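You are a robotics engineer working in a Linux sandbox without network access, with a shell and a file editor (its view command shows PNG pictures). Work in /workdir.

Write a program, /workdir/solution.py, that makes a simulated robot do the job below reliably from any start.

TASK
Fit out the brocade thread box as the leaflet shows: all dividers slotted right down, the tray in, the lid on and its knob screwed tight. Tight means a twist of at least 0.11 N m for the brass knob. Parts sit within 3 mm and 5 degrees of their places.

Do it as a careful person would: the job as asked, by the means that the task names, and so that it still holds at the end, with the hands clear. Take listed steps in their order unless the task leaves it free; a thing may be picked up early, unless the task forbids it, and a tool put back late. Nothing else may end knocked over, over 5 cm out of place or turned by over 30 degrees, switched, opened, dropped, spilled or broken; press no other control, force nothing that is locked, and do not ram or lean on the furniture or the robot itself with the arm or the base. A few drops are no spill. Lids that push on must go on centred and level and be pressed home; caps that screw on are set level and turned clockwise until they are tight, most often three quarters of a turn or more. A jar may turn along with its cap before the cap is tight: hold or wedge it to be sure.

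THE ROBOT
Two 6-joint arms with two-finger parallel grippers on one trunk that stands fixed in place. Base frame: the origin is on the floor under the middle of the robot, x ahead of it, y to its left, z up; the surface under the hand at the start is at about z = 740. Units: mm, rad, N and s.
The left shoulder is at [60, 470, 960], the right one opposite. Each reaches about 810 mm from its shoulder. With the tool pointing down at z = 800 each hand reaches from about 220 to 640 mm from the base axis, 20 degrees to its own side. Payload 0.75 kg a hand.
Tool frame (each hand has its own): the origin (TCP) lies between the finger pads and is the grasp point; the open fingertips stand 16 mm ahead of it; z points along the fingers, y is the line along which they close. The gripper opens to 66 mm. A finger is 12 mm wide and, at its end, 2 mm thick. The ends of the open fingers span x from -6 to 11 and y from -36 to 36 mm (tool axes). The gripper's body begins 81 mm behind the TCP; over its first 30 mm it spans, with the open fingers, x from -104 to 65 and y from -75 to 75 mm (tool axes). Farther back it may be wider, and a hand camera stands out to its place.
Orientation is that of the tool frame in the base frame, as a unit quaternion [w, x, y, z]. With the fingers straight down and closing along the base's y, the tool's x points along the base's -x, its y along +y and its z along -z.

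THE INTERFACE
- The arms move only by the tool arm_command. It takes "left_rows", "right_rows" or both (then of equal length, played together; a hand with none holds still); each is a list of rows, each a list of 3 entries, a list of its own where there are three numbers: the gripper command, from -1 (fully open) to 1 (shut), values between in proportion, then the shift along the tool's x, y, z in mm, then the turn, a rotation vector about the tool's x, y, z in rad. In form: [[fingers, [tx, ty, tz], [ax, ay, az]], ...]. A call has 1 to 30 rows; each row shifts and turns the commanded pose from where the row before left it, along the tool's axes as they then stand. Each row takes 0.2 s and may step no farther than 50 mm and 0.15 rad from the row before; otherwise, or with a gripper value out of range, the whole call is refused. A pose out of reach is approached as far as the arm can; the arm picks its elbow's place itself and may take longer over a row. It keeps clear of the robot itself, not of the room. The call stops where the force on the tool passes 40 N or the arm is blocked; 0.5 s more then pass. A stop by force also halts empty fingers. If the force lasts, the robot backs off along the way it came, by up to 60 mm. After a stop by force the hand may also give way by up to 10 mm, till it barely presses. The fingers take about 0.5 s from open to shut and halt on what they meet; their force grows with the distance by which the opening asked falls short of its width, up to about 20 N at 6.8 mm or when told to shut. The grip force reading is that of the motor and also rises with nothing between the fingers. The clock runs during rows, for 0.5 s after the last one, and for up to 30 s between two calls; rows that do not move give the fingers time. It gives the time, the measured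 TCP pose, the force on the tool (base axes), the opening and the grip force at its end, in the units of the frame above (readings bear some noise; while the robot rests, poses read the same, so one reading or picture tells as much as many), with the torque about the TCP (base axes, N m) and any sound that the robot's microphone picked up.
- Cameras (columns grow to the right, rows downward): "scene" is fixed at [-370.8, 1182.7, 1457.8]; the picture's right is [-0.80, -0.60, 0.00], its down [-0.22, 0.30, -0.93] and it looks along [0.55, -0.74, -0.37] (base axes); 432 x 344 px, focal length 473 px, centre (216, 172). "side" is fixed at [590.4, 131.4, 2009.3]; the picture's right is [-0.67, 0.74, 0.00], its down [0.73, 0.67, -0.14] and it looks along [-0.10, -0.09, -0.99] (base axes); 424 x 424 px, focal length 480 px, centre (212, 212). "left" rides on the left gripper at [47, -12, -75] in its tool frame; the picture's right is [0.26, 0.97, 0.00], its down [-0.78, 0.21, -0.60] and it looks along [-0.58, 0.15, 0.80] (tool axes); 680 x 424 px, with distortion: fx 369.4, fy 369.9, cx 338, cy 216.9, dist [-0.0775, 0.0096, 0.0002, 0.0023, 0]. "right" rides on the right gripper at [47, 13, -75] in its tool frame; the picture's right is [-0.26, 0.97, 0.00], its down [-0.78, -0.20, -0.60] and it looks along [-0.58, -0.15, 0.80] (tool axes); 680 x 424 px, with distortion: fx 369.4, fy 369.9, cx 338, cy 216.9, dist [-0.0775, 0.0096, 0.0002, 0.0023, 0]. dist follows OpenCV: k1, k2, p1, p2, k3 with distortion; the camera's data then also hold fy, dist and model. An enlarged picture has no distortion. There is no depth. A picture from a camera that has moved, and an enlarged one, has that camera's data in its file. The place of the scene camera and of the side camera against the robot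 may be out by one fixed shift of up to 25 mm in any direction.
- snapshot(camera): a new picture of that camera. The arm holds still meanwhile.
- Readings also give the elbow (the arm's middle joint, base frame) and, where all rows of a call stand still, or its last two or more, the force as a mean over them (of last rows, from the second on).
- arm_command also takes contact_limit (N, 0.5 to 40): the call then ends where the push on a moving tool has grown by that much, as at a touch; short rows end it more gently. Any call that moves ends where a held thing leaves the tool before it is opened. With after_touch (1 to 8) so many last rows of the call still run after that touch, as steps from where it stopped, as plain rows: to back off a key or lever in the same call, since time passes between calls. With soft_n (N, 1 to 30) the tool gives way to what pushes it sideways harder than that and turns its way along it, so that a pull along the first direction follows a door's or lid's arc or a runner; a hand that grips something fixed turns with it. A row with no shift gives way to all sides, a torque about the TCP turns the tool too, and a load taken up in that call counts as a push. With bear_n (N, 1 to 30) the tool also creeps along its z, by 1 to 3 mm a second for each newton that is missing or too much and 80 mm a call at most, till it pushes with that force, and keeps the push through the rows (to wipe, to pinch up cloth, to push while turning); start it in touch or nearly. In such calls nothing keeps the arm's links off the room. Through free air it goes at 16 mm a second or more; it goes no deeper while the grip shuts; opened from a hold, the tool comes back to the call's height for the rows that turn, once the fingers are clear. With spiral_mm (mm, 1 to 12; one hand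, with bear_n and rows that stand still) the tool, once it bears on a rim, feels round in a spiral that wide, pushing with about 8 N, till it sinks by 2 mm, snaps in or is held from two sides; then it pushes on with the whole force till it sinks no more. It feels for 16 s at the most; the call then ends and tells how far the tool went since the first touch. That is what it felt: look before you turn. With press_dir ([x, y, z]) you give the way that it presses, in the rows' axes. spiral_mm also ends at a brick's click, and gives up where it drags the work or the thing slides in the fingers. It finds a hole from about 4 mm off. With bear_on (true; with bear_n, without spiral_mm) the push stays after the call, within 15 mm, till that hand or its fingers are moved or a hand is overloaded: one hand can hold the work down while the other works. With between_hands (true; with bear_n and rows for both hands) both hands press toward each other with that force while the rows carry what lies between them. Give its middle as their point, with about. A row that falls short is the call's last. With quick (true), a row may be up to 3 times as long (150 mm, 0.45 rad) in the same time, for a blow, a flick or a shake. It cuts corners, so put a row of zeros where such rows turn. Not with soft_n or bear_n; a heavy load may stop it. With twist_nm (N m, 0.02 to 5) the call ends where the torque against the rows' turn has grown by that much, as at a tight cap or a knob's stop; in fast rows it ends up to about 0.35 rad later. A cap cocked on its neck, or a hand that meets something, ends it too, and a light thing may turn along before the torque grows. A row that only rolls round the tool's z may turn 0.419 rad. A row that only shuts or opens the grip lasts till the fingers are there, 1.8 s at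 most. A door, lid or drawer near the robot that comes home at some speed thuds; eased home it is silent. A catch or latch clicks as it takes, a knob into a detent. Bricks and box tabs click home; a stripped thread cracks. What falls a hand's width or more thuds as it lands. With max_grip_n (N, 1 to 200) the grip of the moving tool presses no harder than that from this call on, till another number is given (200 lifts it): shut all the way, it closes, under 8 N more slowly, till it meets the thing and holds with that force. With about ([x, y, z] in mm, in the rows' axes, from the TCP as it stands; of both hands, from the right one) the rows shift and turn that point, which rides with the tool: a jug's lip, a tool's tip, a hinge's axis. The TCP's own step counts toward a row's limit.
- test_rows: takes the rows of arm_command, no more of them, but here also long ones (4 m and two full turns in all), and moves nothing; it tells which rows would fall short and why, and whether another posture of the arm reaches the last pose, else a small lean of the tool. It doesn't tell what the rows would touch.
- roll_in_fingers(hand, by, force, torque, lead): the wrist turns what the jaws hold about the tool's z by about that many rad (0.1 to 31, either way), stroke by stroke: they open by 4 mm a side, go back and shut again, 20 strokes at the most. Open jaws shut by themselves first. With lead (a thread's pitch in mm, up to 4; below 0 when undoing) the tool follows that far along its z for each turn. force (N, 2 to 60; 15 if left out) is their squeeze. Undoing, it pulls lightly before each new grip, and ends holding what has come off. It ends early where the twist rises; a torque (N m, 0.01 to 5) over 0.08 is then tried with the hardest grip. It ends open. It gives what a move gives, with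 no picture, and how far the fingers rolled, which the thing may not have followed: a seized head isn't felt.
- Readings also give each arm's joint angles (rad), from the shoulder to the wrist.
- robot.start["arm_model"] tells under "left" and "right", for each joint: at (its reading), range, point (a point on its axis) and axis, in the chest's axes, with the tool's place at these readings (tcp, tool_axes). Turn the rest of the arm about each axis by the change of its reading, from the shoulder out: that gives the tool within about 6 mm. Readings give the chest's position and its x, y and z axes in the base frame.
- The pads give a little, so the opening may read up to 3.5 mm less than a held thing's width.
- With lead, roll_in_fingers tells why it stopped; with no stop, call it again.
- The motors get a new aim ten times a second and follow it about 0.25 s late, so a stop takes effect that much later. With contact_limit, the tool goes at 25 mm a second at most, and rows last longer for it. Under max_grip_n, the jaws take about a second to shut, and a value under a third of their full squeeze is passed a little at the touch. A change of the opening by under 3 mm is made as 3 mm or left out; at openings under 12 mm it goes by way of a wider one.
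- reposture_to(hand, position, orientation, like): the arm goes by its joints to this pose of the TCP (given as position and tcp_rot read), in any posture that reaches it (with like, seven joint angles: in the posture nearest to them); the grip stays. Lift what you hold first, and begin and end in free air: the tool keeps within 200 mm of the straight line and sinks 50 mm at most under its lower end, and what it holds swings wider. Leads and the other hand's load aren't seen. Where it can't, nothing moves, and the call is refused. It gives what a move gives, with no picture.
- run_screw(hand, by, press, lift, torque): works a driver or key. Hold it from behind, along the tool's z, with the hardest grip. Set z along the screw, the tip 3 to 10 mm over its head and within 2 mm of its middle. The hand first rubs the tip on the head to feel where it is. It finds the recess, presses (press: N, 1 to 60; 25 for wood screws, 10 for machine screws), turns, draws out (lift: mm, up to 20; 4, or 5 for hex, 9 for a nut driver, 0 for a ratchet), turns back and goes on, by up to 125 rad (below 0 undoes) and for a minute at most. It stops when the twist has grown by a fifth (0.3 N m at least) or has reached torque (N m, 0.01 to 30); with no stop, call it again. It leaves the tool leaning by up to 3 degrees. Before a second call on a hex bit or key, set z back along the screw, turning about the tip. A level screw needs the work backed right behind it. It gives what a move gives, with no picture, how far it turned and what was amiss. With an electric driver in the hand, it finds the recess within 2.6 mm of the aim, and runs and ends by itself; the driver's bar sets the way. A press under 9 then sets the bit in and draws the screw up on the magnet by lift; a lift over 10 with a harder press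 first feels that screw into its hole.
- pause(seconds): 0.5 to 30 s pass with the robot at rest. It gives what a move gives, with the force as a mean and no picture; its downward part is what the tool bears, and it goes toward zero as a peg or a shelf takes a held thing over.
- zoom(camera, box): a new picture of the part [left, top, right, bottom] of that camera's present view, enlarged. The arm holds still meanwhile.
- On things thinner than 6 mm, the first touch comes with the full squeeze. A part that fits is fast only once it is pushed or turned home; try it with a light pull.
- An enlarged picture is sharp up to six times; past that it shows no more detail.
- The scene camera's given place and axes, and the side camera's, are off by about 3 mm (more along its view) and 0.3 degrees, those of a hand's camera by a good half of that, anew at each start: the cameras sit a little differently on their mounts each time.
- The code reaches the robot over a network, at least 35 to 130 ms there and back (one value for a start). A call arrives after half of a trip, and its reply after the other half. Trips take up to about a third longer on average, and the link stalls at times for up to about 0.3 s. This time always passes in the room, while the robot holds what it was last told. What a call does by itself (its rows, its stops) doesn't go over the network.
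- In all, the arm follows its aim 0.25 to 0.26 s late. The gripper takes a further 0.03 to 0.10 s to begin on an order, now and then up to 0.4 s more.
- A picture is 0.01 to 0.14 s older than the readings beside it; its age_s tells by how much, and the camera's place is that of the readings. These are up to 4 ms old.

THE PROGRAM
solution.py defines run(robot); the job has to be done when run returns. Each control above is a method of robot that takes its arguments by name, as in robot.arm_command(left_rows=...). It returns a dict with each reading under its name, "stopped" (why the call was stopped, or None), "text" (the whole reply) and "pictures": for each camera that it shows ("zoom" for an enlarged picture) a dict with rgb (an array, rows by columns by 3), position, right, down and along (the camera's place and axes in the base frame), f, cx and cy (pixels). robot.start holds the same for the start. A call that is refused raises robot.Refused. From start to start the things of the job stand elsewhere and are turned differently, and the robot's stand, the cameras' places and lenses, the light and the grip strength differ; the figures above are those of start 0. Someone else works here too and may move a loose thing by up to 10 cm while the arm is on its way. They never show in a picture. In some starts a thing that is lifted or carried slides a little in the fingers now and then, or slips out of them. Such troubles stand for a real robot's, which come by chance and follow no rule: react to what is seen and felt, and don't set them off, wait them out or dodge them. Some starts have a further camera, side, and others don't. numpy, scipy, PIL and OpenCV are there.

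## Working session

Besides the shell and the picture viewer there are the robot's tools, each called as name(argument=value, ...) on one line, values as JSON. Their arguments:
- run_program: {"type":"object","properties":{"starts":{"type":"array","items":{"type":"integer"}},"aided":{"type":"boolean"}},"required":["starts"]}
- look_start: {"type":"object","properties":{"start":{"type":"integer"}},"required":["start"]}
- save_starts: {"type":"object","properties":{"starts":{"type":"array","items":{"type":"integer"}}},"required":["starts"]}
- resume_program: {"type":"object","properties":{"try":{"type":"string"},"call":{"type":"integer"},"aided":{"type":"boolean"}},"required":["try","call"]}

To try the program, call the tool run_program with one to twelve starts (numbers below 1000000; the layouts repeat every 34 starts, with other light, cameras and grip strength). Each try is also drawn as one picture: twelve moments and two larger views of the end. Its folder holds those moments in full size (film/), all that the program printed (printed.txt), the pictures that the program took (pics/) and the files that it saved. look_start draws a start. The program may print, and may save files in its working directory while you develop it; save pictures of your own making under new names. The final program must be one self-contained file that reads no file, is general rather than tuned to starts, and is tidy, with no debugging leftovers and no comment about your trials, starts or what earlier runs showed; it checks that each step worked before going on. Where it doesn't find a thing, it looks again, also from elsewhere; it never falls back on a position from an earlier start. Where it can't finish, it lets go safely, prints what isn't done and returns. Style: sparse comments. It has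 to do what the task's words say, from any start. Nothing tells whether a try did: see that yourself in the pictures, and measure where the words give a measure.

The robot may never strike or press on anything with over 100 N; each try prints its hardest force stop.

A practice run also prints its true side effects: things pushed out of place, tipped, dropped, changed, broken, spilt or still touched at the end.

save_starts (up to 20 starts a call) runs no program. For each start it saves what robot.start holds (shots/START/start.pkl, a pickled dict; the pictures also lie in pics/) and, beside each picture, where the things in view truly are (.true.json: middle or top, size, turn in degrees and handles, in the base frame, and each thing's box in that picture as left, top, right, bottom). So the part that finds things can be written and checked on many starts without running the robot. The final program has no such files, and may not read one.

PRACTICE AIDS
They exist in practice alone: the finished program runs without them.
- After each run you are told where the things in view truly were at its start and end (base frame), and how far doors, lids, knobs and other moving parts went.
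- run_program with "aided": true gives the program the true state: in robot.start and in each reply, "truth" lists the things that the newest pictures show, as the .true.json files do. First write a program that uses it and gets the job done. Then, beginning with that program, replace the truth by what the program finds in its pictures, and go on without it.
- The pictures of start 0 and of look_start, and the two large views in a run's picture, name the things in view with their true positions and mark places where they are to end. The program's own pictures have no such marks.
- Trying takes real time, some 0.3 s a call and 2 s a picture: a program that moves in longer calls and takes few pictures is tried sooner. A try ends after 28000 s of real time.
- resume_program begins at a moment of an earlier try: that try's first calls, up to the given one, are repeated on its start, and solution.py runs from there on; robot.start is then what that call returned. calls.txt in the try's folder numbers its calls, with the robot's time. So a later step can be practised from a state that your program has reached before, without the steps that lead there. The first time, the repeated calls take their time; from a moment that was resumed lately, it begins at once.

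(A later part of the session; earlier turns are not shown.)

```bash
cd /workdir && cat src/e_cell.py
```

```text
# ---------------------------------------------------------------- the work cell

BOARD_TOP, BOARD_HEIGHT, LID_REST, TIPS = 746., 6., 12., 16.
CLEAR = BOARD_TOP + BOX[2] + 80
# The board's outline in the frame of its rack, whose x points toward the box.
BOARD = np.array([(-140., -190.), (660., 190.)])
OVERVIEWS = {'right': ((520, -20), (380, -140), (470, -320)), 'left': ((520, 20), (360, 140), (500, 300))}
# For each part that is searched for: the steps in mm and degrees, the slack in pixels, and the least score, count and tint.
SEARCH = {'box': (10, 6, 7, .7, 170, -9), 'tray': (10, 6, 7, .42, 130, .2), 'lid': (10, 6, 7, .58, 70, 1.4),
          'long': (6, 4, 5, .66, 120, .12)}
COUNTS = {'long': 2, 'cross': 3, 'low': 3}
FALLEN = spread(4., [12., 2., 3.])
DROPPED = spread([6., 6., 7.], [5., 5., 3.])


class Thing:
    """A part and its pose, which is kept against whatever carries it: an arm, another thing or nothing."""

    def __init__(self, kind, T=np.eye(4), carrier=None):
        self.kind, self.hold, self.shape, self.carrier = kind, kind, SHAPES[kind], carrier
        self.resting, self.done, self.origin, self.last_grasp = True, False, T, None
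        self.put(T)

    @property
    def T(self):
        return self.rel if self.carrier is None else self.carrier.T @ self.rel

    @property
    def p(self):
        return self.T[:3, 3]

    @property
    def middle(self):
        return apply(self.T, self.shape.middle)

    def put(self, T):
        self.rel = T if self.carrier is None else inv(self.carrier.T) @ T

    def attach(self, carrier):
        T, self.carrier = self.T, carrier
        self.put(T)

    def corners(self):
        return apply(self.T, self.shape.corners)


def gap(a, b, shifts=np.zeros(3)):
    """The distance between two things' footprints, with the first moved by each of the shifts."""
    axes = np.vstack([level(t.T)[:3, :2].T for t in (a, b)])
    A, B, moved = a.corners() @ axes.T, b.corners() @ axes.T, shifts @ axes.T
    return np.maximum(A.min(0) + moved - B.max(0), B.min(0) - A.max(0) - moved).max(-1)


def grid(lo, hi, step, z=0.):
    return np.array(list(product(np.arange(lo[0], hi[0], step), np.arange(lo[1], hi[1], step), [z])), float)


def level(T, height=0.):
    """T set upright about the point at that height."""
    return turned(apply(T, (0, 0, height)) - height * UP, yaw_of(T))


def doubt(view, T, mm, deg):
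    """The covariance of a pose T that comes from not knowing the camera's."""
    return carried(spread(mm, deg), inv(view.T) @ T)


def calibrate(arms, sightings, places):
    """Finds the arms' errors and the places where the box has stood, and how far each sighting is off.

    A sighting is an arm, its joints, the number of the place, the box in the camera's frame and the covariance of that."""
    n = len(ERRORS)
    weights = [np.linalg.cholesky(np.linalg.inv(cov + carried(spread(.35, .07), Z))).T for *_, Z, cov in sightings]

    def unpack(x):
        errors = {arm: x[i * n:i * n + n] * ERRORS for i, arm in enumerate(arms)}
        return errors, [turned((u, v, BOARD_TOP + 2 * x[2 * n]), yaw) for u, v, yaw in x[2 * n + 1:].reshape(-1, 3)]

    def misses(x):
        errors, boxes = unpack(x)
        return np.array([W @ offset(arm.camera(q, errors[arm]) @ Z, boxes[k])
                         for (arm, q, k, Z, _), W in zip(sightings, weights)])

    x = np.concatenate([arm.errors / ERRORS for arm in arms] + [[0]] + [np.r_[T[:2, 3], yaw_of(T)] for T in places])
    x = least_squares(lambda x: np.r_[misses(x).ravel(), x[:2 * n + 1]], x, loss='soft_l1', f_scale=2., max_nfev=12).x
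    errors, places[:] = unpack(x)
    for arm in arms:
        arm.errors = errors[arm]
    return np.linalg.norm(misses(x), axis=1)


class Cell:
    """The two arms and what they know of the things on the board."""

    def __init__(self, robot):
        self.robot = robot
        self.left, self.right = self.arms = [Arm(robot, name) for name in HANDS]
        self.things, self.rack, self.floor = [], None, BOARD_TOP
        self.box, self.tray, self.lid, self.knob = (Thing(kind) for kind in ('box', 'tray', 'lid', 'knob'))
        self.sightings, self.places, self.rest, self.pattern, self.watched = [], [], None, None, None
        self.left.mate, self.right.mate = self.right, self.left

    def nearer(self, p):
        return self.left if p[1] > 0 else self.right

    def of_kind(self, kind):
        return [t for t in self.things if t.kind == kind]

    def inside(self, P):
        """How far within the board's outline the points are."""
        P = apply(inv(self.rack.T), P)[..., :2]
        return np.minimum(P - BOARD[0], BOARD[1] - P).min(-1)

    def ground(self, thing, P):
        """The height of what a thing stands on at each of these places; one that has fallen may be on the box or the lid."""
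        z = np.full(len(P), self.floor) - (BOARD_HEIGHT * (self.inside(P) < -8) if self.rack else 0)
        if thing is self.lid:
            z[np.linalg.norm((P - self.rest.p)[:, :2], axis=1) < 50 if self.rest else ...] = self.floor + LID_REST
        if self.rest and thing in (self.tray, self.lid, self.knob):
            under, size = (self.lid, LID) if thing is self.knob else (self.box, BOX)
            z[(np.abs(apply(inv(under.T), P)[:, :2]) < size[:2] / 2).all(1)] = under.p[2] + size[2]
        return z

    def grounded(self, view, thing, T):
        """The pose T of a standing thing, moved along the sight line to the height of what it stands on."""
        z, top = self.ground(thing, T[None, :3, 3])[0], thing.shape.corners[-1, 2]
        point = apply(T, top * UP)
        T = pose(view.on_plane(view.project(point), z + top)[0] - point) @ T
        return level(T, RAIL[2] / 2 if thing.kind in DIVIDERS else top)

    def rise(self, arm, z=CLEAR):
        T = arm.tool(arm.goal)
        if T[2, 3] < z - 1:
            arm.glide(arm.drawn_in(raised(T, z - T[2, 3])), 25, 0, 0)

    def park(self, *arms):
        for arm in arms:
            T = pose(arm.shoulder + [230, -40 * arm.side, 90], pointing(0))
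            if np.linalg.norm(arm.T[:3, 3] - T[:3, 3]) > 30:
                self.rise(arm)
                arm.travel(T)

    def survey(self, arm, aim, turn=0., distance=520., steep=62., points=None):
        """A picture of the board about that point."""
        self.park(arm.mate)
        self.rise(arm)
        p = np.r_[aim[:2], BOARD_TOP if points is None else points[:, 2].mean()]
        poses = [arm.viewpoint(p, arm.bearing(p) + np.radians(turn), np.radians(steep - i), distance) for i in range(0, 25, 6)]
        arm.travel(next((T for T in poses if arm.stretch(T) < REACH - 5 and arm.can(T)), arm.drawn_in(poses[2])))
        return arm.look(points)

    def measure(self, view, thing, own=(2., 1.5), camera=(1.5, .4), tries=2, T=None, more=()):
        """Fits a thing that lies about at T. own is a covariance, or mm and degrees along the board."""
        T = thing.T if T is None else T
        if np.ndim(own) == 1:
            own = spread([own[0], own[0], .4], [.15, .15, own[1]])
        hiding = [(t.shape.blocks, t.T) for t in self.things if t is not thing] + [(GRIPPER, view.other)]
        return fit([view, *more], thing.shape, T, own + doubt(view, T, *camera), hiding, tries)

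    def standing(self, view, thing, near=None):
        """The upright poses that a view suggests for a thing."""
        step, turn, slack, *_ = SEARCH[thing.kind]
        spots = grid((200, -600), (820, 560), step)
        spots[:, 2] = self.ground(thing, spots)
        if near is not None:
            spots = spots[np.linalg.norm((spots - near)[:, :2], axis=1) < 70]
        if self.rack:
            spots = spots[(self.inside(spots) > -70) & (apply(inv(self.rack.T), spots)[:, 1] < BOARD[1, 1] + 10)]
        high = spots[:, 2] > self.floor + LID_REST + 1
        return [T for places in (spots[~high], spots[high])
                for T in islice(sweep(view, thing.shape, places, np.radians(np.arange(0, 180, turn)), slack), 8)]

    def propped(self, view, thing):
        """The poses that a view suggests for a thing that leans on the box."""
        rim, found = self.box.corners()[1::2], []
        for way, slope, turn in product(np.radians(np.arange(0, 360, 15)), np.radians([20, 26, 34, 44, 56]), np.arange(20) * np.pi / 20):
            R = rot([0, 0, yaw_of(self.box.T) + way]) @ rot([0, slope, 0])
            T = pose(rim[(rim @ R[:, 2]).argmax()], R @ rot([0, 0, turn]))
            T = pose(R[:, 0] * (apply(T, thing.shape.corners)[:, 2].min() - self.floor) / np.sin(slope)) @ T
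            shifts = np.outer(np.arange(-100, 101, 10) + (self.box.p - T[:3, 3]) @ R[:, 1], R[:, 1])
            score = merits(view, thing.shape, T, shifts, SEARCH[thing.kind][2])
            found.append((score.max(), pose(shifts[score.argmax()]) @ T))
        return [T for _, T in sorted(found, key=lambda f: -f[0])[:10]]

    def likeliest(self, view, thing, fits):
        """The pose of the best of these fits that has the thing's colour, or None."""
        *_, score, count, tinted = SEARCH[thing.kind]
        for found in sorted(fits, key=lambda f: -f.score * f.count):
            if found.good(score, count) and (thing.shape.hue is None or tint(view, thing.shape, found.T) @ thing.shape.hue > tinted):
                return found.T
        return None

    def spot(self, view, thing, near=None):
        """The pose at which a view best shows a thing standing on the board, or None."""
        step, turn, *_ = SEARCH[thing.kind]
        own, camera = (.6 * step, min(.6 * turn, 4)), (3., .8) if self.places else (6., 2.)
        return self.likeliest(view, thing, [self.measure(view, thing, own, camera, T=T) for T in self.standing(view, thing, near)])

    def searching(self, thing, views):
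        """Pictures in which to look for a thing: those at hand, where it last was, and then all over."""
        yield from views
        for turn in (0, 25, -25):
            if thing in self.things:
                yield self.survey(self.nearer(thing.p), thing.p, turn)
            for arm in self.arms[::1 if thing.kind in DIVIDERS else -1]:
                for aim in OVERVIEWS[arm.name]:
                    yield self.survey(arm, aim, turn)

    def find(self, thing, views=()):
        """Finds a thing that stands on the board; a second look, aimed at it, has to bear it out."""
        for view in self.searching(thing, views):
            T = self.spot(view, thing)
            if T is not None:
                view = self.survey(self.nearer(T[:3, 3]), T[:3, 3], 0, 450)
                T = self.spot(view, thing, T[:3, 3])
            if T is not None:
                thing.put(self.grounded(view, thing, T))
                if thing not in self.things:
                    self.things.append(thing)
                return view
        raise Trouble(f'the {thing.kind} was not found')

    def best_dropped(self, views, thing, poses):
        return self.likeliest(views[0], thing, [self.measure(views[0], thing, DROPPED, T=T, more=views[1:]) for T in poses])

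    def find_tray(self):
        """Finds the tray after a fall; it may lie aslant, on the box or in it."""
        tray, seat = self.tray, self.box.T @ SEATS['tray'][0]
        for view in self.searching(tray, ()):
            T = self.best_dropped([view], tray, [seat] + self.standing(view, tray) + self.propped(view, tray))
            log('DROPPED?', view.n, None if T is None else show(T))  #dev
            if T is not None:
                p, corners = T[:3, 3], apply(T, 1.3 * tray.shape.corners)
                views = [self.survey(self.nearer(p), p, turn, 400, steep, corners) for turn, steep in ((-25, 68), (25, 50))]
                T = self.best_dropped(views, tray, [T] * 3)
            if T is not None:
                tray.resting = np.abs(apply(T, tray.shape.corners[::2])[:, 2] - self.floor).max() < 4
                tray.put(self.grounded(views[0], tray, T) if tray.resting else T)
                log('DROPPED IS', show(T), tray.resting, [(a['centre'], a['tilt'], a['yaw']) for k, _, a in true_things() if k == 'tray'], np.round(apply(T, 13 * UP), 1))  #dev
                return
        raise Trouble('the tray was not found again')

    def learn_lid(self):
        """Notes the lid's pattern, by which it can be told from the box wherever it may fall."""
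        lid = self.lid
        for turn in (0, 20, -20):
            view = self.survey(self.nearer(lid.p), lid.p, turn, 450, points=lid.corners())
            found = self.measure(view, lid, (3., 1.5), tries=4)
            self.pattern = pattern_of(view, found.T)
            log('pattern', len(self.pattern[0]), found.score, found.count)  #dev
            if found.good(.55, 50):
                return
            self.find(lid)

    def find_lid(self):
        for view in self.searching(self.lid, ()):
            T = recognise(view, self.pattern)
            if T is not None:
                self.lid.put(T)
                self.lid.resting = False
                return
        raise Trouble('the lid was not found again')

    def knob_near(self, p):
        """Looks closely at a place from three sides; true if the knob is there, whose pose and way of resting it notes."""
        knob, views, turns = self.knob, [], np.arange(0, 360, 10)
        for turn, steep in ((0, 80), (-35, 55), (35, 55)):
            p = np.r_[p[:2], self.ground(knob, p[None])]
            view = self.survey(self.nearer(p), p, turn, 290, steep, p + 2.5 * knob.shape.corners - 14 * UP)
            score, T = max((match_knob([view], pose(p), rest, turns) for rest in KNOB_RESTS), key=lambda f: f[0])
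            log('knob near', np.round(p), view.n, round(score, 2), show(T))  #dev
            if score > .72:
                views, p = views + [view], T[:3, 3]
            elif not views and (turn or score < .1):
                return False
        fits = {rest: match_knob(views, pose(p), rest, turns) for rest in KNOB_RESTS}
        hole = np.median([bore(view, fits['upturned knob'][1][:3, 3] + KNOB[1] * UP) for view in views])
        merits = {'knob': .02 if knob in self.things else 2, 'upturned knob': 1 if hole > .15 else -1}
        knob.hold = max(fits, key=lambda rest: fits[rest][0] + merits.get(rest, 0))
        T = fits[knob.hold][1]
        log('KNOB IS', knob.hold, show(T), [round(float(f[0]), 2) for f in fits.values()], round(hole, 2), [(a['centre'], a['tilt'], a['yaw']) for k, _, a in true_things() if k == 'knob'])  #dev
        knob.put(T if KNOB_RESTS[knob.hold] % 180 else turned(T[:3, 3], self.nearer(p).bearing(p) + np.pi / 2))
        return True

    def find_knob(self, views=()):
        """Finds the knob on the board or on the lid."""
        for view in self.searching(self.knob, views):
            for uv in brass_spots(view)[:3]:
                low, high = (view.on_plane(uv, z + KNOB[1] / 2) for z in (self.floor, self.lid.p[2] + LID[2]))
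                p = (high if self.ground(self.knob, high)[0] > self.floor else low)[0]
                if self.inside(p) > -70 and self.knob_near(p):
                    return
        raise Trouble('the knob was not found')

    def best_fallen(self, views, card, poses, least=(.5, 50)):
        """The best fit of a divider from any of these poses that has its colour and isn't one of its fellows, or None."""
        loose, options = carried(FALLEN, pose(-card.shape.middle)), [(-np.inf, None)]
        fellows = [t.middle for t in self.of_kind(card.kind) if t is not card]
        for T in poses:
            T = self.measure(views[0], card, loose, (1., .3), T=T, more=views[1:]).T
            fits = [self.measure(view, card, spread(1., .5), (1., .3), T=T) for view in views]
            T = between(fits[0].T, fits[-1].T, .5)
            p, bottom = apply(T, card.shape.middle), apply(T, card.shape.corners)[:, 2].min()
            possible = np.linalg.norm(fellows - p, axis=1).min() > 14 and bottom > self.floor - BOARD_HEIGHT - 8
            if possible and all(found.good(*least) for found in fits):
                if max(tint(view, card.shape, T) @ card.shape.hue for view in views) > .12:
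                    options.append((sum(found.score for found in fits) - np.linalg.norm((p - card.middle)[:2]) / 1000, T))
        return max(options, key=lambda o: o[0])[1]

    def find_fallen(self, card):
        """Finds a divider that has fallen, whether it stands, leans or lies."""
        middle, spots = card.shape.middle, grid((200, -200), (820, 560), 6, self.floor + RAIL[2] / 2)
        spots, turns = spots[self.inside(spots) > -70], np.radians(np.arange(0, 180, 5))
        for view in self.searching(card, ()):
            poses = [T for lie in (pose(), pose((0, middle[2], 0), rot([np.pi / 2, 0, 0])))
                     for T in islice(sweep(view, card.shape, spots, turns, 5, lie), 12)]
            T = self.best_fallen([view], card, [card.T] + poses, (.45, 40))
            if T is not None:
                p, corners = apply(T, middle), apply(T, 1.3 * card.shape.corners)
                views = [self.survey(self.nearer(p), p, turn, 330, steep, corners) for turn, steep in ((-20, 70), (20, 50))]
                T = self.best_fallen(views, card, [T @ about(middle, (a, 0, 0)) for a in np.arange(12) * np.pi / 6])
            if T is not None:
                card.put(max((T, T @ about(middle, (np.pi, 0, 0))), key=lambda U: sum(slotted(v, card.kind, U) for v in views)))
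                card.resting = False
                return
        raise Trouble(f'a {card.kind} divider was not found again')

    def cards_beside(self, view, T):
        """The dividers, as worth, kind and pose, that best fill a row of slots in which one of them stands at T."""
        fits, sure = {}, {0: level(T)}
        for slot in sorted(range(-7, 8), key=abs):
            near = min(sure, key=lambda s: abs(s - slot))
            for kind in COUNTS:
                found = self.measure(view, Thing(kind), (1.5, .5), (1., .3), T=sure[near] @ pose((0, 40 * (slot - near), 0)))
                worth = found.score * min(found.count / 40, 1) + .5 * min(tint(view, SHAPES[kind], found.T) @ HUES[kind], .3)
                fits[slot, kind] = worth, kind, level(found.T)
            worth, _, U = max((fits[slot, kind] for kind in COUNTS), key=lambda f: f[0])
            if worth > .65:
                sure[slot] = U
        kinds, rows = [kind for kind, n in COUNTS.items() for _ in range(n)], []
        for first in range(-7, 1):
            table = [[fits[first + i, kind] for kind in kinds] for i in range(len(kinds))]
            order = linear_sum_assignment([[-f[0] for f in line] for line in table])[1]
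            rows.append([line[k] for line, k in zip(table, order)])
        return max(rows, key=lambda row: sum(f[0] for f in row))

    def find_rack(self, views=()):
        """Finds the dividers, and from their row the rack and the board."""
        first = Thing('long')
        view = self.find(first, views)
        self.things.remove(first)
        for turn, least in ((0, .62), (-20, .55), (20, .5), (-40, .45), (0, .42), (None, .4)):
            cards = self.cards_beside(view, self.measure(view, first, (4., 1.5)).T)
            log('cards', [(round(float(w), 2), k) for w, k, _ in cards])  #dev
            worths = np.array([card[0] for card in cards])
            if worths.min() > least and np.median(worths) > .65:
                places, weights = np.array([T[:3, 3] for _, _, T in cards]), worths ** 2
                along, middle = np.polyfit(RACK_SLOTS, places, 1, w=weights)
                T = turned(np.r_[middle[:2], self.floor], np.arctan2(-along[0], along[1]))
                self.rack = Thing('rack', T if apply(inv(T), self.box.p)[0] > 0 else T @ turned((0, 0, 0), np.pi))
                self.things.append(self.rack)
                self.things += [Thing(kind, T @ pose((0, y, 0)), self.rack) for (_, kind, _), y in zip(cards, RACK_SLOTS)]
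                return
            if turn is not None:
                aim = max([first.p] + [T[:3, 3] for w, _, T in cards if w > .65], key=lambda p: p[0]) - (185, 0, 0)
                view = self.survey(self.nearer(aim), aim, turn, 480, 52)
        raise Trouble('the dividers were not all found')

    def calibration_views(self, arm, box):
        target, way = box.p + 50 * UP, arm.bearing(box.p)
        for turn, elevation, distance, roll in ((0, 50, 360, 0), (-28, 42, 380, 25), (0, 36, 300, -40), (0, 66, 290, 55),
                                                (30, 52, 320, 0), (10, 68, 380, -50), (-10, 48, 470, 45), (0, 58, 240, -10)):
            for flatter in (0, 8, 16, 24):
                T = arm.viewpoint(target, way + np.radians(turn), np.radians(elevation - flatter), distance, np.radians(roll))
                if T[2, 3] > BOARD_TOP + 150 and arm.stretch(T) < REACH - 10 and arm.joints(T) is not None:
                    yield T
                    break

    def calibrate(self):
        """Looks at the box from several postures of each arm and works out the arms' errors."""
        box, least = self.box, 3 if self.places else 5
        for _ in range(3):
            sightings, places = list(self.sightings), self.places + [box.T]
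            for arm in self.arms:
                self.park(arm.mate)
                self.rise(arm)
                for T in islice(self.calibration_views(arm, Thing('box', box.T)), 6 if self.places else 8):
                    arm.travel(T)
                    view = arm.look()
                    seen = sum(s[0] is arm for s in sightings)
                    found = self.measure(view, box, camera=(4., 1.2) if seen > 1 else (8., 3.), tries=4)
                    if found.good(.66, 120):
                        sightings.append((arm, view.q, len(self.places), inv(view.T) @ found.T, found.cov))
                        if seen < 2:
                            calibrate(self.arms, sightings, places)
                            box.put(places[-1])
            if sightings:
                sightings = [s for s, miss in zip(sightings, calibrate(self.arms, sightings, places)) if miss < 6]
            if all(sum(s[0] is arm and s[2] == len(self.places) for s in sightings) >= least for arm in self.arms):
                calibrate(self.arms, sightings, places)
                if self.places:
                    self.rack.put(places[0] @ inv(self.places[0]) @ self.rack.T)
                box.put(places[-1])
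                self.floor, self.sightings, self.places = box.p[2], sightings, places
                return
            self.find(box)
        raise Trouble('the cameras could not be matched to the arms')

    def look_around(self):
        views = {}
        for arm in self.arms:
            views[arm] = [self.survey(arm, aim) for aim in OVERVIEWS[arm.name][::-1]]
            arm.find_mount(views[arm])
        self.find(self.box, views[self.right][::-1] + views[self.left][::-1])
        self.calibrate()
        for arm in self.arms:
            for view in views[arm]:
                view.T = arm.camera(view.q)
        self.find_rack(views[self.left] + views[self.right])
        for thing in (self.tray, self.lid):
            self.find(thing, views[self.right] + views[self.left])
        self.learn_lid()
        self.find_knob(views[self.right] + views[self.left])
        self.things.append(self.knob)
        for thing in (self.box, self.tray, self.lid, self.knob):
            thing.attach(self.rack)
        self.rest = copy(self.lid)
```

```bash
cd /workdir && cat exp_falls.py; echo ------; cat tools/hook.py; echo ------; cat tail.py; echo -----; cat exp_cycle3.py
```

```text
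CASES = [((0, 0), 0), ((0, -90), 0), ((15, 10), 8), ((-110, 0), 0), ((30, 0), 0), ((-60, -50), 20), ((0, -25), 0), ((-90, -70), -15), ((-3, 4), 2), ((-40, -15), -10)]
_Job = Job
class Job(_Job):
    queue = None
    def hover(c, arm, p, T):
        if c.queue is None:
            k = int(abs(c.robot.start['left_position'][0] * 10 + c.robot.start['right_position'][1] * 30))
            c.queue = [CASES[k % 10], CASES[(k + 3) % 10]]
        if p is not c.tray or not c.queue:
            return _Job.hover(c, arm, p, T)
        shift, yaw = c.queue.pop(0)
        U = pose((*(c.box.T[:2, :2] @ shift), 0)) @ about(T[:3, 3], np.radians(yaw) * UP) @ T
        c.approach(arm, U @ inv(p.rel))
        log('DROP AT', shift, yaw, show(inv(c.box.T) @ p.T))
        arm.grip(arm.load + 8)
        arm.glide(raised(arm.tool(arm.goal), 30), 25, 0, 0)
        arm.grip(0)
        raise Slipped('let go on purpose')
main = run
------


# ======== development hooks (never in the final program)
import pickle as _pk, time as _time, traceback as _tb
np.set_printoptions(precision=2, suppress=True, linewidth=200)
_LOG = open('log.txt', 'w'); _N = [0]; _TRUTH = {}; _T = [0.]
_KIND = {'low divider': 'low', 'cross divider': 'cross', 'long divider': 'long', 'lift-out tray': 'tray',
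         'brocade thread box': 'box', 'brocade lid': 'lid', 'brass knob': 'knob'}
def log(*a):
    print('%6.1f c%d' % (_T[0], _TRUTH.get('calls', 0)), *a, file=_LOG, flush=True)
class Spy:
    def __init__(s, robot):
        s._r = robot; s.start = robot.start; s.Refused = robot.Refused; _TRUTH['now'] = robot.start.get('truth')
    def __getattr__(s, n):
        f = getattr(s._r, n)
        def call(**k):
            r = f(**k); _TRUTH['calls'] = _TRUTH.get('calls', 0) + 1; _TRUTH['reply'] = r
            _T[0] = r.get('t', _T[0])
            if r.get('truth'): _TRUTH['now'] = r['truth']
            if r.get('pictures'): _TRUTH['pic'] = next(iter(r['pictures'].values()))
            if r.get('stopped'): log('STOPPED', n, r['stopped'])
            extra = [l for l in r['text'].split('\n') if not l.startswith(('t:', 'left', 'right', 'chest', 'arm_command stops so far', 'stops so far', 'stopped in')) and l.strip()]
            if extra and n not in ('snapshot', 'zoom'): log('TEXT', n, ' | '.join(extra)[:400])
            return r
        return call
def true_things():
    return [(_KIND[t['name']], turned([*t['centre'][:2], t['foot_top_z'][0]], np.radians(t['yaw'])), t) for t in _TRUTH['now'] or () if t['name'] in _KIND]
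def show(T): return '%s yaw %.1f tilt %.1f' % (np.round(T[:3, 3], 1), np.degrees(yaw_of(T)), tilt_of(T))
def showd(d): return '%s %s' % (np.round(d[:3], 1), np.round(np.degrees(d[3:]), 1))
_view = Arm.view
def _v(self, reply):
    v = _view(self, reply); _N[0] += 1; v.n = _N[0]; v.canvas = v.rgb[:, :, ::-1].astype(np.uint8).copy()
    pic = dict(_TRUTH['pic']); pic['rgb'] = cv2.imencode('.png', np.asarray(pic['rgb']))[1]
    _pk.dump(dict(pic=pic, T=v.T, q=v.q, hand=self.name, opening=self.opening, truth=reply.get('truth')), open('v%03d.pkl' % v.n, 'wb'))
    cv2.imwrite('v%03d.jpg' % v.n, v.canvas)
    return v
Arm.view = _v
_fit = fit
def fit(views, shape, T0, cov, others=(), tries=2):
    f = _fit(views, shape, T0, cov, others, tries); v = views[0]
    if hasattr(v, 'n'):
        kind = ([k for k in SHAPES if SHAPES[k] is shape] + ['?'])[0]
        tt = [(np.linalg.norm(T[:3, 3] - f.T[:3, 3]), t) for k, T, t in true_things() if k == kind]
        t = min(tt, key=lambda x: x[0])[1] if tt else None
        log('  fit v%03d %s %.2f/%d/%d' % (v.n, kind, f.score, f.count, f.shown), show(f.T), 'step', showd(offset(T0, f.T)),
            'true %s %s %s %s' % (t['centre'][:2], t['foot_top_z'][0], t['yaw'], t['tilt']) if t else '')
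        for p in Edges(v, shape, f.T, others).uv:
            cv2.circle(v.canvas, tuple(np.rint(p * 16).astype(int)), 12, (0, 255, 255) if f.score > .5 else (0, 0, 255), -1, cv2.LINE_AA, 4)
        cv2.imwrite('v%03d.jpg' % v.n, v.canvas)
    return f
_cal = calibrate
def calibrate(arms, sightings, places):
    m = _cal(arms, sightings, places)
    if len(sightings) > 9:
        log('calib', [show(B) for B in places], m.round(1))
        for a in arms: log('  ', a.name, np.degrees(a.errors[:10]), a.errors[10:13], np.degrees(a.errors[13:]))
    return m
_rows = Arm.rows; _JL = []
def _r(self, rows, **o):
    r = _rows(self, rows, **o)
    _JL.append((self.name, self.solve(self.aim, self.q), self.q, self.chain(self.q)[1], r[self.name + '_force'], r[self.name + '_ft_torque'], r['stopped'], len(rows)))
    _pk.dump(_JL, open('joints.pkl', 'wb'))
    return r
Arm.rows = _r

def checkpoint(c, name=''):
    import base64, zlib
    objs = c.arms + c.things + ([c.rest] if c.rest else [])
    def enc(v):
        if isinstance(v, (Thing, Arm)): return ('ref', [i for i, o in enumerate(objs) if o is v][0])
        if isinstance(v, list): return [enc(x) for x in v]
        if isinstance(v, tuple): return ('tuple', [enc(x) for x in v])
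        if isinstance(v, View): return ('view', {k: x for k, x in v.__dict__.items() if k in ('h', 'w', 'f', 'c', 'dist', 'T')})
        return v
    dump = [{k: enc(v) for k, v in o.__dict__.items() if k not in ('robot', 'shape')} for o in objs + [c]]
    n = _TRUTH.get('calls', 0)
    open('state%04d.b64' % n, 'w').write(base64.b64encode(zlib.compress(_pk.dumps((dump, n, _N[0])))).decode())
    log('CHECKPOINT', n, name)
    if name in ('lid', 'knob', 'end'): leans(c, name)
def restore(robot, text):
    import base64, zlib
    dump, n, v = _pk.loads(zlib.decompress(base64.b64decode(text)))
    _TRUTH['calls'] = n; _N[0] = v
    objs = [Arm.__new__(Arm), Arm.__new__(Arm)] + [Thing(d['kind']) for d in dump[2:-1]] + [Job(robot) if 0 else Job.__new__(Job)]
    def dec(v):
        if isinstance(v, list): return [dec(x) for x in v]
        if isinstance(v, tuple) and len(v) == 2 and isinstance(v[0], str):
            if v[0] == 'ref': return objs[v[1]]
            if v[0] == 'tuple': return tuple(dec(v[1]))
            w = View.__new__(View); w.__dict__.update(v[1]); return w
        return v
    for o, d in zip(objs, dump): o.__dict__.update({k: dec(v) for k, v in d.items()})
    for o in objs[:2] + objs[-1:]: o.robot = robot
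    return objs[-1]
def tell(c, arm, s):
    t = None
    if _TRUTH.get('now'):
        arm.look()
        t = {k: x for k, T, x in true_things()}
        t = (np.array(t['knob']['centre']) - t['lid']['centre'], t['knob']['tilt'], t['lid']['centre'], t['lid']['tilt']) if 'knob' in t and 'lid' in t else None
    log('KNOB', s, np.round(c.knob.p - apply(c.lid.T, LID[2] * UP), 1), 't%.1f' % tilt_of(c.knob.T), arm.force, arm.opening, 'true', t)

def leans(c, s):
    if _TRUTH.get('now'):
        t = c.robot.snapshot(camera='scene').get('truth') or []
        log('LEANS', s, *[[a['tilt'] for a in sorted(t, key=lambda a: a['centre'][1]) if a['name'].startswith(k)] for k in ('low', 'cross', 'long', 'lift', 'brocade lid')])
def tilt_of(T): return np.degrees(np.arccos(np.clip(T[2, 2], -1, 1)))
def truly(c, part, s):
    if _TRUTH.get('now'):
        t = [a for cam in ('scene', 'left') for a in c.robot.snapshot(camera=cam).get('truth') or [] if a['name'].startswith(part.kind)]
        if t:
            a = min(t, key=lambda a: np.linalg.norm(a['centre'] - part.middle))
            log('TRULY', s, part.kind, 'est-true', np.round(part.middle - a['centre'], 1), 'tilt %.0f/%s' % (tilt_of(part.T), a['tilt']), 'z', a['centre'][2])
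------
def run(robot):
    try: main(Spy(robot))
    except Exception as e:
        log(_tb.format_exc()); print('EXC',repr(e))
-----
_LAST = [None]
def ev(t):
    if not t: return None
    g = lambda k: sorted([a for a in t if a['name'].startswith(k)], key=lambda a: a['centre'][1])
    b, l, k = g('brocade thread'), g('brocade lid'), g('brass')
    if not (b and l and k): return None
    return ([a['tilt'] for a in g('low')], [int(round(wrap(a['yaw'] - b[0]['yaw'] - 90, 180))) for a in g('low')], [a['tilt'] for a in g('cross')],
            b[0]['centre'], b[0]['yaw'], b[0]['tilt'], l[0]['centre'][2], l[0]['tilt'], k[0]['centre'][2], k[0]['yaw'])
def spy_rows(c, arm):
    real = arm.rows
    def rows(r, **o):
        reply = real(r, **o)
        who = [f.name for f in _tb.extract_stack()[:-1] if f.name not in ('rows', 'follow', 'main', 'run', '<module>')][-3:]
        e = ev(reply.get('truth'))
        if LIVE is False: e = ev(c.robot.snapshot(camera='scene').get('truth'))
        log('EV', '/'.join(who), len(r), 'w%.0f' % arm.width, e, np.round(arm.T[:3, 3] - c.lid.p, 1), arm.force, arm.twist)
        return reply
    arm.rows = rows
LIVE = True
def main(robot):
    c = restore(robot, STATE)
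    for a in c.arms: a.__dict__.setdefault('gentle', False); a.read(robot.start); a.rebase()
    lid = c.lid
    arm = min(c.arms, key=lambda a: np.linalg.norm(a.T[:3, 3] - lid.p))
    arm.width = KNOB[0] + 11
    p = np.r_[arm.T[:2, 3], lid.p[2] + LID[2] + 1]
    arm.settle(c.over_lid(arm, p), 5); arm.grip(0); T = arm.T
    arm.glide(raised(T, 15), 1.5, 0, 0); arm.glide(arm.drawn_in(raised(T, 120)), 10, 0, 0)
    e0 = ev(robot.snapshot(camera='scene')['truth']); log('FIRST', e0)
    arm.settle(raised(T, 12), 8, (.7, .7, 1.5, .5, .5, .5), 5); arm.glide(raised(T, -2), 1.5)
    for k in range(8):
        e0 = ev(_TRUTH['reply'].get('truth')); log('FIRST', e0)
        if e0[6] < 829 and not e0[7]: break
        t = {a['name']: np.array(a['centre']) for a in _TRUTH['reply']['truth']}
        arm.rub(3., (t['brocade thread box'] - t['brocade lid']) * [2, 2, 0] + [(-1) ** k, (-1) ** (k // 2), 0], 8)
    arm.grip(KNOB[0] + 11)
    p[:2] = arm.T[:2, 3]
    if not e0[0] or e0[6] > 829: return
    spy_rows(c, arm)
    def here():
        e = ev(_TRUTH['reply'].get('truth'))
        return p + np.r_[np.array(e[3][:2]) - e0[3][:2], 0]
    def at(angle, off=(0, 0, 0), tries=3):
        arm.wind(angle); arm.settle(c.over_lid(arm, here() + off), 5, (1, 1, 1.5, .5, .5, 2), tries)
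    def undo(hard):
        arm.wind(WRIST); arm.settle(c.over_lid(arm, p), 5, (1, 1, 1.5, .5, .5, 2), 5); c.clasp(arm)
        if hard: arm.roll(-.6, .1)
        arm.roll(-4, .2); c.unclasp(arm, BEAR)
    for n in range(5):
        log('MODE', n)
        undo(True); undo(False)
        for _ in range(4):
            c.rewind(arm, p)
            c.clasp(arm)
            snug = arm.roll(2 * WRIST, .2, 1., twist_nm=.06)
            c.unclasp(arm, 1. if snug else BEAR + 1)
            if snug and c.tighten(arm, p): break
```

```bash
cd /workdir && for s in 200 202 203 204 205 207; do echo "=== $s"; grep -n -E "DROP|LOST|Stopped|CHECK|ckpt|checkpoint" runs/101_start$s/printed.txt | cut -c1-260 | tail -12; ls runs/101_start$s | tr '\n' ' '; done
```

```text
=== 200
8:Stopped: the tray could not be fitted
calls.txt film film.png joints.pkl log.txt pics printed.txt solution.py state0099.b64 state0169.b64 state0206.b64 state0237.b64 state0272.b64 state0305.b64 state0340.b64 v001.jpg v001.pkl v002.jpg v002.pkl v003.jpg v003.pkl v004.jpg v004.pkl v005.jpg v005.pkl v006.jpg v006.pkl v007.jpg v007.pkl v008.jpg v008.pkl v009.jpg v009.pkl v010.jpg v010.pkl v011.jpg v011.pkl v012.jpg v012.pkl v013.jpg v013.pkl v014.jpg v014.pkl v015.jpg v015.pkl v016.jpg v016.pkl v017.jpg v017.pkl v018.jpg v018.pkl v019.jpg v019.pkl v020.jpg v020.pkl v021.jpg v021.pkl v022.jpg v022.pkl v023.jpg v023.pkl v024.jpg v024.pkl v025.jpg v025.pkl v026.jpg v026.pkl v027.jpg v027.pkl v028.jpg v028.pkl v029.jpg v029.pkl v030.jpg v030.pkl v031.jpg v031.pkl v032.jpg v032.pkl v033.jpg v033.pkl v034.jpg v034.pkl v035.jpg v035.pkl v036.jpg v036.pkl v037.jpg v037.pkl v038.jpg v038.pkl v039.jpg v039.pkl v040.jpg v040.pkl v041.jpg v041.pkl v042.jpg v042.pkl v043.jpg v043.pkl v044.jpg v044.pkl v045.jpg v045.pkl v046.jpg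 v046.pkl v047.jpg v047.pkl v048.jpg v048.pkl v049.jpg v049.pkl v050.jpg v050.pkl v051.jpg v051.pkl v052.jpg v052.pkl v053.jpg v053.pkl v054.jpg v054.pkl v055.jpg v055.pkl v056.jpg v056.pkl v057.jpg v057.pkl v058.jpg v058.pkl v059.jpg v059.pkl v060.jpg v060.pkl v061.jpg v061.pkl v062.jpg v062.pkl v063.jpg v063.pkl v064.jpg v064.pkl v065.jpg v065.pkl v066.jpg v066.pkl v067.jpg v067.pkl v068.jpg v068.pkl v069.jpg v069.pkl v070.jpg v070.pkl v071.jpg v071.pkl v072.jpg v072.pkl v073.jpg v073.pkl v074.jpg v074.pkl v075.jpg v075.pkl v076.jpg v076.pkl v077.jpg v077.pkl v078.jpg v078.pkl v079.jpg v079.pkl v080.jpg v080.pkl v081.jpg v081.pkl v082.jpg v082.pkl v083.jpg v083.pkl v084.jpg v084.pkl v085.jpg v085.pkl v086.jpg v086.pkl v087.jpg v087.pkl v088.jpg v088.pkl v089.jpg v089.pkl v090.jpg v090.pkl v091.jpg v091.pkl v092.jpg v092.pkl v093.jpg v093.pkl v094.jpg v094.pkl v095.jpg v095.pkl v096.jpg v096.pkl v097.jpg v097.pkl v098.jpg v098.pkl v099.jpg v099.pkl === 202
3:Stopped: the tray is out of reach
calls.txt film film.png joints.pkl log.txt pics printed.txt solution.py state0096.b64 state0190.b64 state0228.b64 state0259.b64 state0295.b64 state0334.b64 state0383.b64 v001.jpg v001.pkl v002.jpg v002.pkl v003.jpg v003.pkl v004.jpg v004.pkl v005.jpg v005.pkl v006.jpg v006.pkl v007.jpg v007.pkl v008.jpg v008.pkl v009.jpg v009.pkl v010.jpg v010.pkl v011.jpg v011.pkl v012.jpg v012.pkl v013.jpg v013.pkl v014.jpg v014.pkl v015.jpg v015.pkl v016.jpg v016.pkl v017.jpg v017.pkl v018.jpg v018.pkl v019.jpg v019.pkl v020.jpg v020.pkl v021.jpg v021.pkl v022.jpg v022.pkl v023.jpg v023.pkl v024.jpg v024.pkl v025.jpg v025.pkl v026.jpg v026.pkl v027.jpg v027.pkl v028.jpg v028.pkl v029.jpg v029.pkl v030.jpg v030.pkl v031.jpg v031.pkl v032.jpg v032.pkl v033.jpg v033.pkl v034.jpg v034.pkl v035.jpg v035.pkl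 v036.jpg v036.pkl v037.jpg v037.pkl v038.jpg v038.pkl v039.jpg v039.pkl v040.jpg v040.pkl v041.jpg v041.pkl v042.jpg v042.pkl v043.jpg v043.pkl v044.jpg v044.pkl v045.jpg v045.pkl v046.jpg v046.pkl v047.jpg v047.pkl v048.jpg v048.pkl v049.jpg v049.pkl v050.jpg v050.pkl v051.jpg v051.pkl v052.jpg v052.pkl v053.jpg v053.pkl v054.jpg v054.pkl v055.jpg v055.pkl v056.jpg v056.pkl v057.jpg v057.pkl v058.jpg v058.pkl v059.jpg v059.pkl v060.jpg v060.pkl v061.jpg v061.pkl v062.jpg v062.pkl v063.jpg v063.pkl v064.jpg v064.pkl v065.jpg v065.pkl v066.jpg v066.pkl v067.jpg v067.pkl v068.jpg v068.pkl v069.jpg v069.pkl v070.jpg v070.pkl v071.jpg v071.pkl v072.jpg v072.pkl v073.jpg v073.pkl v074.jpg v074.pkl v075.jpg v075.pkl v076.jpg v076.pkl v077.jpg v077.pkl v078.jpg v078.pkl v079.jpg v079.pkl v080.jpg v080.pkl v081.jpg v081.pkl v082.jpg v082.pkl v083.jpg v083.pkl v084.jpg v084.pkl v085.jpg v085.pkl v086.jpg v086.pkl v087.jpg v087.pkl v088.jpg v088.pkl v089.jpg v089.pkl v090.jpg v090.pkl v091.jpg v091.pkl === 203
2:Stopped: the tray is out of reach
calls.txt film film.png joints.pkl log.txt pics printed.txt solution.py state0099.b64 state0151.b64 state0188.b64 state0226.b64 state0261.b64 state0294.b64 state0328.b64 v001.jpg v001.pkl v002.jpg v002.pkl v003.jpg v003.pkl v004.jpg v004.pkl v005.jpg v005.pkl v006.jpg v006.pkl v007.jpg v007.pkl v008.jpg v008.pkl v009.jpg v009.pkl v010.jpg v010.pkl v011.jpg v011.pkl v012.jpg v012.pkl v013.jpg v013.pkl v014.jpg v014.pkl v015.jpg v015.pkl v016.jpg v016.pkl v017.jpg v017.pkl v018.jpg v018.pkl v019.jpg v019.pkl v020.jpg v020.pkl v021.jpg v021.pkl v022.jpg v022.pkl v023.jpg v023.pkl v024.jpg v024.pkl v025.jpg v025.pkl v026.jpg v026.pkl v027.jpg v027.pkl v028.jpg v028.pkl v029.jpg v029.pkl v030.jpg v030.pkl v031.jpg v031.pkl v032.jpg v032.pkl v033.jpg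 v033.pkl v034.jpg v034.pkl v035.jpg v035.pkl v036.jpg v036.pkl v037.jpg v037.pkl v038.jpg v038.pkl v039.jpg v039.pkl v040.jpg v040.pkl v041.jpg v041.pkl v042.jpg v042.pkl v043.jpg v043.pkl v044.jpg v044.pkl v045.jpg v045.pkl v046.jpg v046.pkl v047.jpg v047.pkl v048.jpg v048.pkl v049.jpg v049.pkl v050.jpg v050.pkl v051.jpg v051.pkl v052.jpg v052.pkl v053.jpg v053.pkl v054.jpg v054.pkl v055.jpg v055.pkl v056.jpg v056.pkl v057.jpg v057.pkl v058.jpg v058.pkl v059.jpg v059.pkl v060.jpg v060.pkl v061.jpg v061.pkl v062.jpg v062.pkl v063.jpg v063.pkl v064.jpg v064.pkl v065.jpg v065.pkl v066.jpg v066.pkl v067.jpg v067.pkl v068.jpg v068.pkl v069.jpg v069.pkl v070.jpg v070.pkl v071.jpg v071.pkl v072.jpg v072.pkl v073.jpg v073.pkl v074.jpg v074.pkl v075.jpg v075.pkl v076.jpg v076.pkl v077.jpg v077.pkl === 204
8:Stopped: the tray could not be fitted
calls.txt film film.png joints.pkl log.txt pics printed.txt solution.py state0099.b64 state0195.b64 state0235.b64 state0275.b64 state0313.b64 state0353.b64 state0390.b64 v001.jpg v001.pkl v002.jpg v002.pkl v003.jpg v003.pkl v004.jpg v004.pkl v005.jpg v005.pkl v006.jpg v006.pkl v007.jpg v007.pkl v008.jpg v008.pkl v009.jpg v009.pkl v010.jpg v010.pkl v011.jpg v011.pkl v012.jpg v012.pkl v013.jpg v013.pkl v014.jpg v014.pkl v015.jpg v015.pkl v016.jpg v016.pkl v017.jpg v017.pkl v018.jpg v018.pkl v019.jpg v019.pkl v020.jpg v020.pkl v021.jpg v021.pkl v022.jpg v022.pkl v023.jpg v023.pkl v024.jpg v024.pkl v025.jpg v025.pkl v026.jpg v026.pkl v027.jpg v027.pkl v028.jpg v028.pkl v029.jpg v029.pkl v030.jpg v030.pkl v031.jpg v031.pkl v032.jpg v032.pkl v033.jpg v033.pkl v034.jpg v034.pkl v035.jpg v035.pkl v036.jpg v036.pkl v037.jpg v037.pkl v038.jpg v038.pkl v039.jpg v039.pkl v040.jpg v040.pkl v041.jpg v041.pkl v042.jpg v042.pkl v043.jpg v043.pkl v044.jpg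 v044.pkl v045.jpg v045.pkl v046.jpg v046.pkl v047.jpg v047.pkl v048.jpg v048.pkl v049.jpg v049.pkl v050.jpg v050.pkl v051.jpg v051.pkl v052.jpg v052.pkl v053.jpg v053.pkl v054.jpg v054.pkl v055.jpg v055.pkl v056.jpg v056.pkl v057.jpg v057.pkl v058.jpg v058.pkl v059.jpg v059.pkl v060.jpg v060.pkl v061.jpg v061.pkl v062.jpg v062.pkl v063.jpg v063.pkl v064.jpg v064.pkl v065.jpg v065.pkl v066.jpg v066.pkl v067.jpg v067.pkl v068.jpg v068.pkl v069.jpg v069.pkl v070.jpg v070.pkl v071.jpg v071.pkl v072.jpg v072.pkl v073.jpg v073.pkl v074.jpg v074.pkl v075.jpg v075.pkl v076.jpg v076.pkl v077.jpg v077.pkl v078.jpg v078.pkl v079.jpg v079.pkl v080.jpg v080.pkl v081.jpg v081.pkl v082.jpg v082.pkl v083.jpg v083.pkl v084.jpg v084.pkl v085.jpg v085.pkl v086.jpg v086.pkl v087.jpg v087.pkl v088.jpg v088.pkl v089.jpg v089.pkl v090.jpg v090.pkl v091.jpg v091.pkl v092.jpg v092.pkl v093.jpg v093.pkl v094.jpg v094.pkl v095.jpg v095.pkl v096.jpg v096.pkl v097.jpg v097.pkl v098.jpg v098.pkl v099.jpg v099.pkl v100.jpg v100.pkl v101.jpg v101.pkl v102.jpg v102.pkl v103.jpg v103.pkl === 205
2:Stopped: the tray is out of reach
calls.txt film film.png joints.pkl log.txt pics printed.txt solution.py state0099.b64 state0191.b64 state0225.b64 state0257.b64 state0289.b64 state0325.b64 state0364.b64 v001.jpg v001.pkl v002.jpg v002.pkl v003.jpg v003.pkl v004.jpg v004.pkl v005.jpg v005.pkl v006.jpg v006.pkl v007.jpg v007.pkl v008.jpg v008.pkl v009.jpg v009.pkl v010.jpg v010.pkl v011.jpg v011.pkl v012.jpg v012.pkl v013.jpg v013.pkl v014.jpg v014.pkl v015.jpg v015.pkl v016.jpg v016.pkl v017.jpg v017.pkl v018.jpg v018.pkl v019.jpg v019.pkl v020.jpg v020.pkl v021.jpg v021.pkl v022.jpg v022.pkl v023.jpg v023.pkl v024.jpg v024.pkl v025.jpg v025.pkl v026.jpg v026.pkl v027.jpg v027.pkl v028.jpg v028.pkl v029.jpg v029.pkl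 v030.jpg v030.pkl v031.jpg v031.pkl v032.jpg v032.pkl v033.jpg v033.pkl v034.jpg v034.pkl v035.jpg v035.pkl v036.jpg v036.pkl v037.jpg v037.pkl v038.jpg v038.pkl v039.jpg v039.pkl v040.jpg v040.pkl v041.jpg v041.pkl v042.jpg v042.pkl v043.jpg v043.pkl v044.jpg v044.pkl v045.jpg v045.pkl v046.jpg v046.pkl v047.jpg v047.pkl v048.jpg v048.pkl v049.jpg v049.pkl v050.jpg v050.pkl v051.jpg v051.pkl v052.jpg v052.pkl v053.jpg v053.pkl v054.jpg v054.pkl v055.jpg v055.pkl v056.jpg v056.pkl v057.jpg v057.pkl v058.jpg v058.pkl v059.jpg v059.pkl v060.jpg v060.pkl v061.jpg v061.pkl v062.jpg v062.pkl v063.jpg v063.pkl v064.jpg v064.pkl v065.jpg v065.pkl v066.jpg v066.pkl v067.jpg v067.pkl v068.jpg v068.pkl v069.jpg v069.pkl v070.jpg v070.pkl v071.jpg v071.pkl v072.jpg v072.pkl v073.jpg v073.pkl v074.jpg v074.pkl v075.jpg v075.pkl v076.jpg v076.pkl v077.jpg v077.pkl v078.jpg v078.pkl v079.jpg v079.pkl v080.jpg v080.pkl === 207
8:Stopped: the tray could not be fitted
calls.txt film film.png joints.pkl log.txt pics printed.txt solution.py state0099.b64 state0190.b64 state0224.b64 state0260.b64 state0297.b64 state0330.b64 state0364.b64 v001.jpg v001.pkl v002.jpg v002.pkl v003.jpg v003.pkl v004.jpg v004.pkl v005.jpg v005.pkl v006.jpg v006.pkl v007.jpg v007.pkl v008.jpg v008.pkl v009.jpg v009.pkl v010.jpg v010.pkl v011.jpg v011.pkl v012.jpg v012.pkl v013.jpg v013.pkl v014.jpg v014.pkl v015.jpg v015.pkl v016.jpg v016.pkl v017.jpg v017.pkl v018.jpg v018.pkl v019.jpg v019.pkl v020.jpg v020.pkl v021.jpg v021.pkl v022.jpg v022.pkl v023.jpg v023.pkl v024.jpg v024.pkl v025.jpg v025.pkl v026.jpg v026.pkl v027.jpg v027.pkl v028.jpg v028.pkl v029.jpg v029.pkl v030.jpg v030.pkl v031.jpg v031.pkl v032.jpg v032.pkl v033.jpg v033.pkl v034.jpg v034.pkl v035.jpg v035.pkl v036.jpg v036.pkl v037.jpg v037.pkl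 v038.jpg v038.pkl v039.jpg v039.pkl v040.jpg v040.pkl v041.jpg v041.pkl v042.jpg v042.pkl v043.jpg v043.pkl v044.jpg v044.pkl v045.jpg v045.pkl v046.jpg v046.pkl v047.jpg v047.pkl v048.jpg v048.pkl v049.jpg v049.pkl v050.jpg v050.pkl v051.jpg v051.pkl v052.jpg v052.pkl v053.jpg v053.pkl v054.jpg v054.pkl v055.jpg v055.pkl v056.jpg v056.pkl v057.jpg v057.pkl v058.jpg v058.pkl v059.jpg v059.pkl v060.jpg v060.pkl v061.jpg v061.pkl v062.jpg v062.pkl v063.jpg v063.pkl v064.jpg v064.pkl v065.jpg v065.pkl v066.jpg v066.pkl v067.jpg v067.pkl v068.jpg v068.pkl v069.jpg v069.pkl v070.jpg v070.pkl v071.jpg v071.pkl v072.jpg v072.pkl v073.jpg v073.pkl v074.jpg v074.pkl v075.jpg v075.pkl v076.jpg v076.pkl v077.jpg v077.pkl v078.jpg v078.pkl v079.jpg v079.pkl v080.jpg v080.pkl v081.jpg v081.pkl v082.jpg v082.pkl v083.jpg v083.pkl v084.jpg v084.pkl v085.jpg v085.pkl v086.jpg v086.pkl v087.jpg v087.pkl v088.jpg v088.pkl v089.jpg v089.pkl v090.jpg v090.pkl v091.jpg v091.pkl v092.jpg v092.pkl v093.jpg v093.pkl v094.jpg v094.pkl v095.jpg v095.pkl v096.jpg v096.pkl v097.jpg v097.pkl v098.jpg v098.pkl v099.jpg v099.pkl v100.jpg v100.pkl v101.jpg v101.pkl 
```

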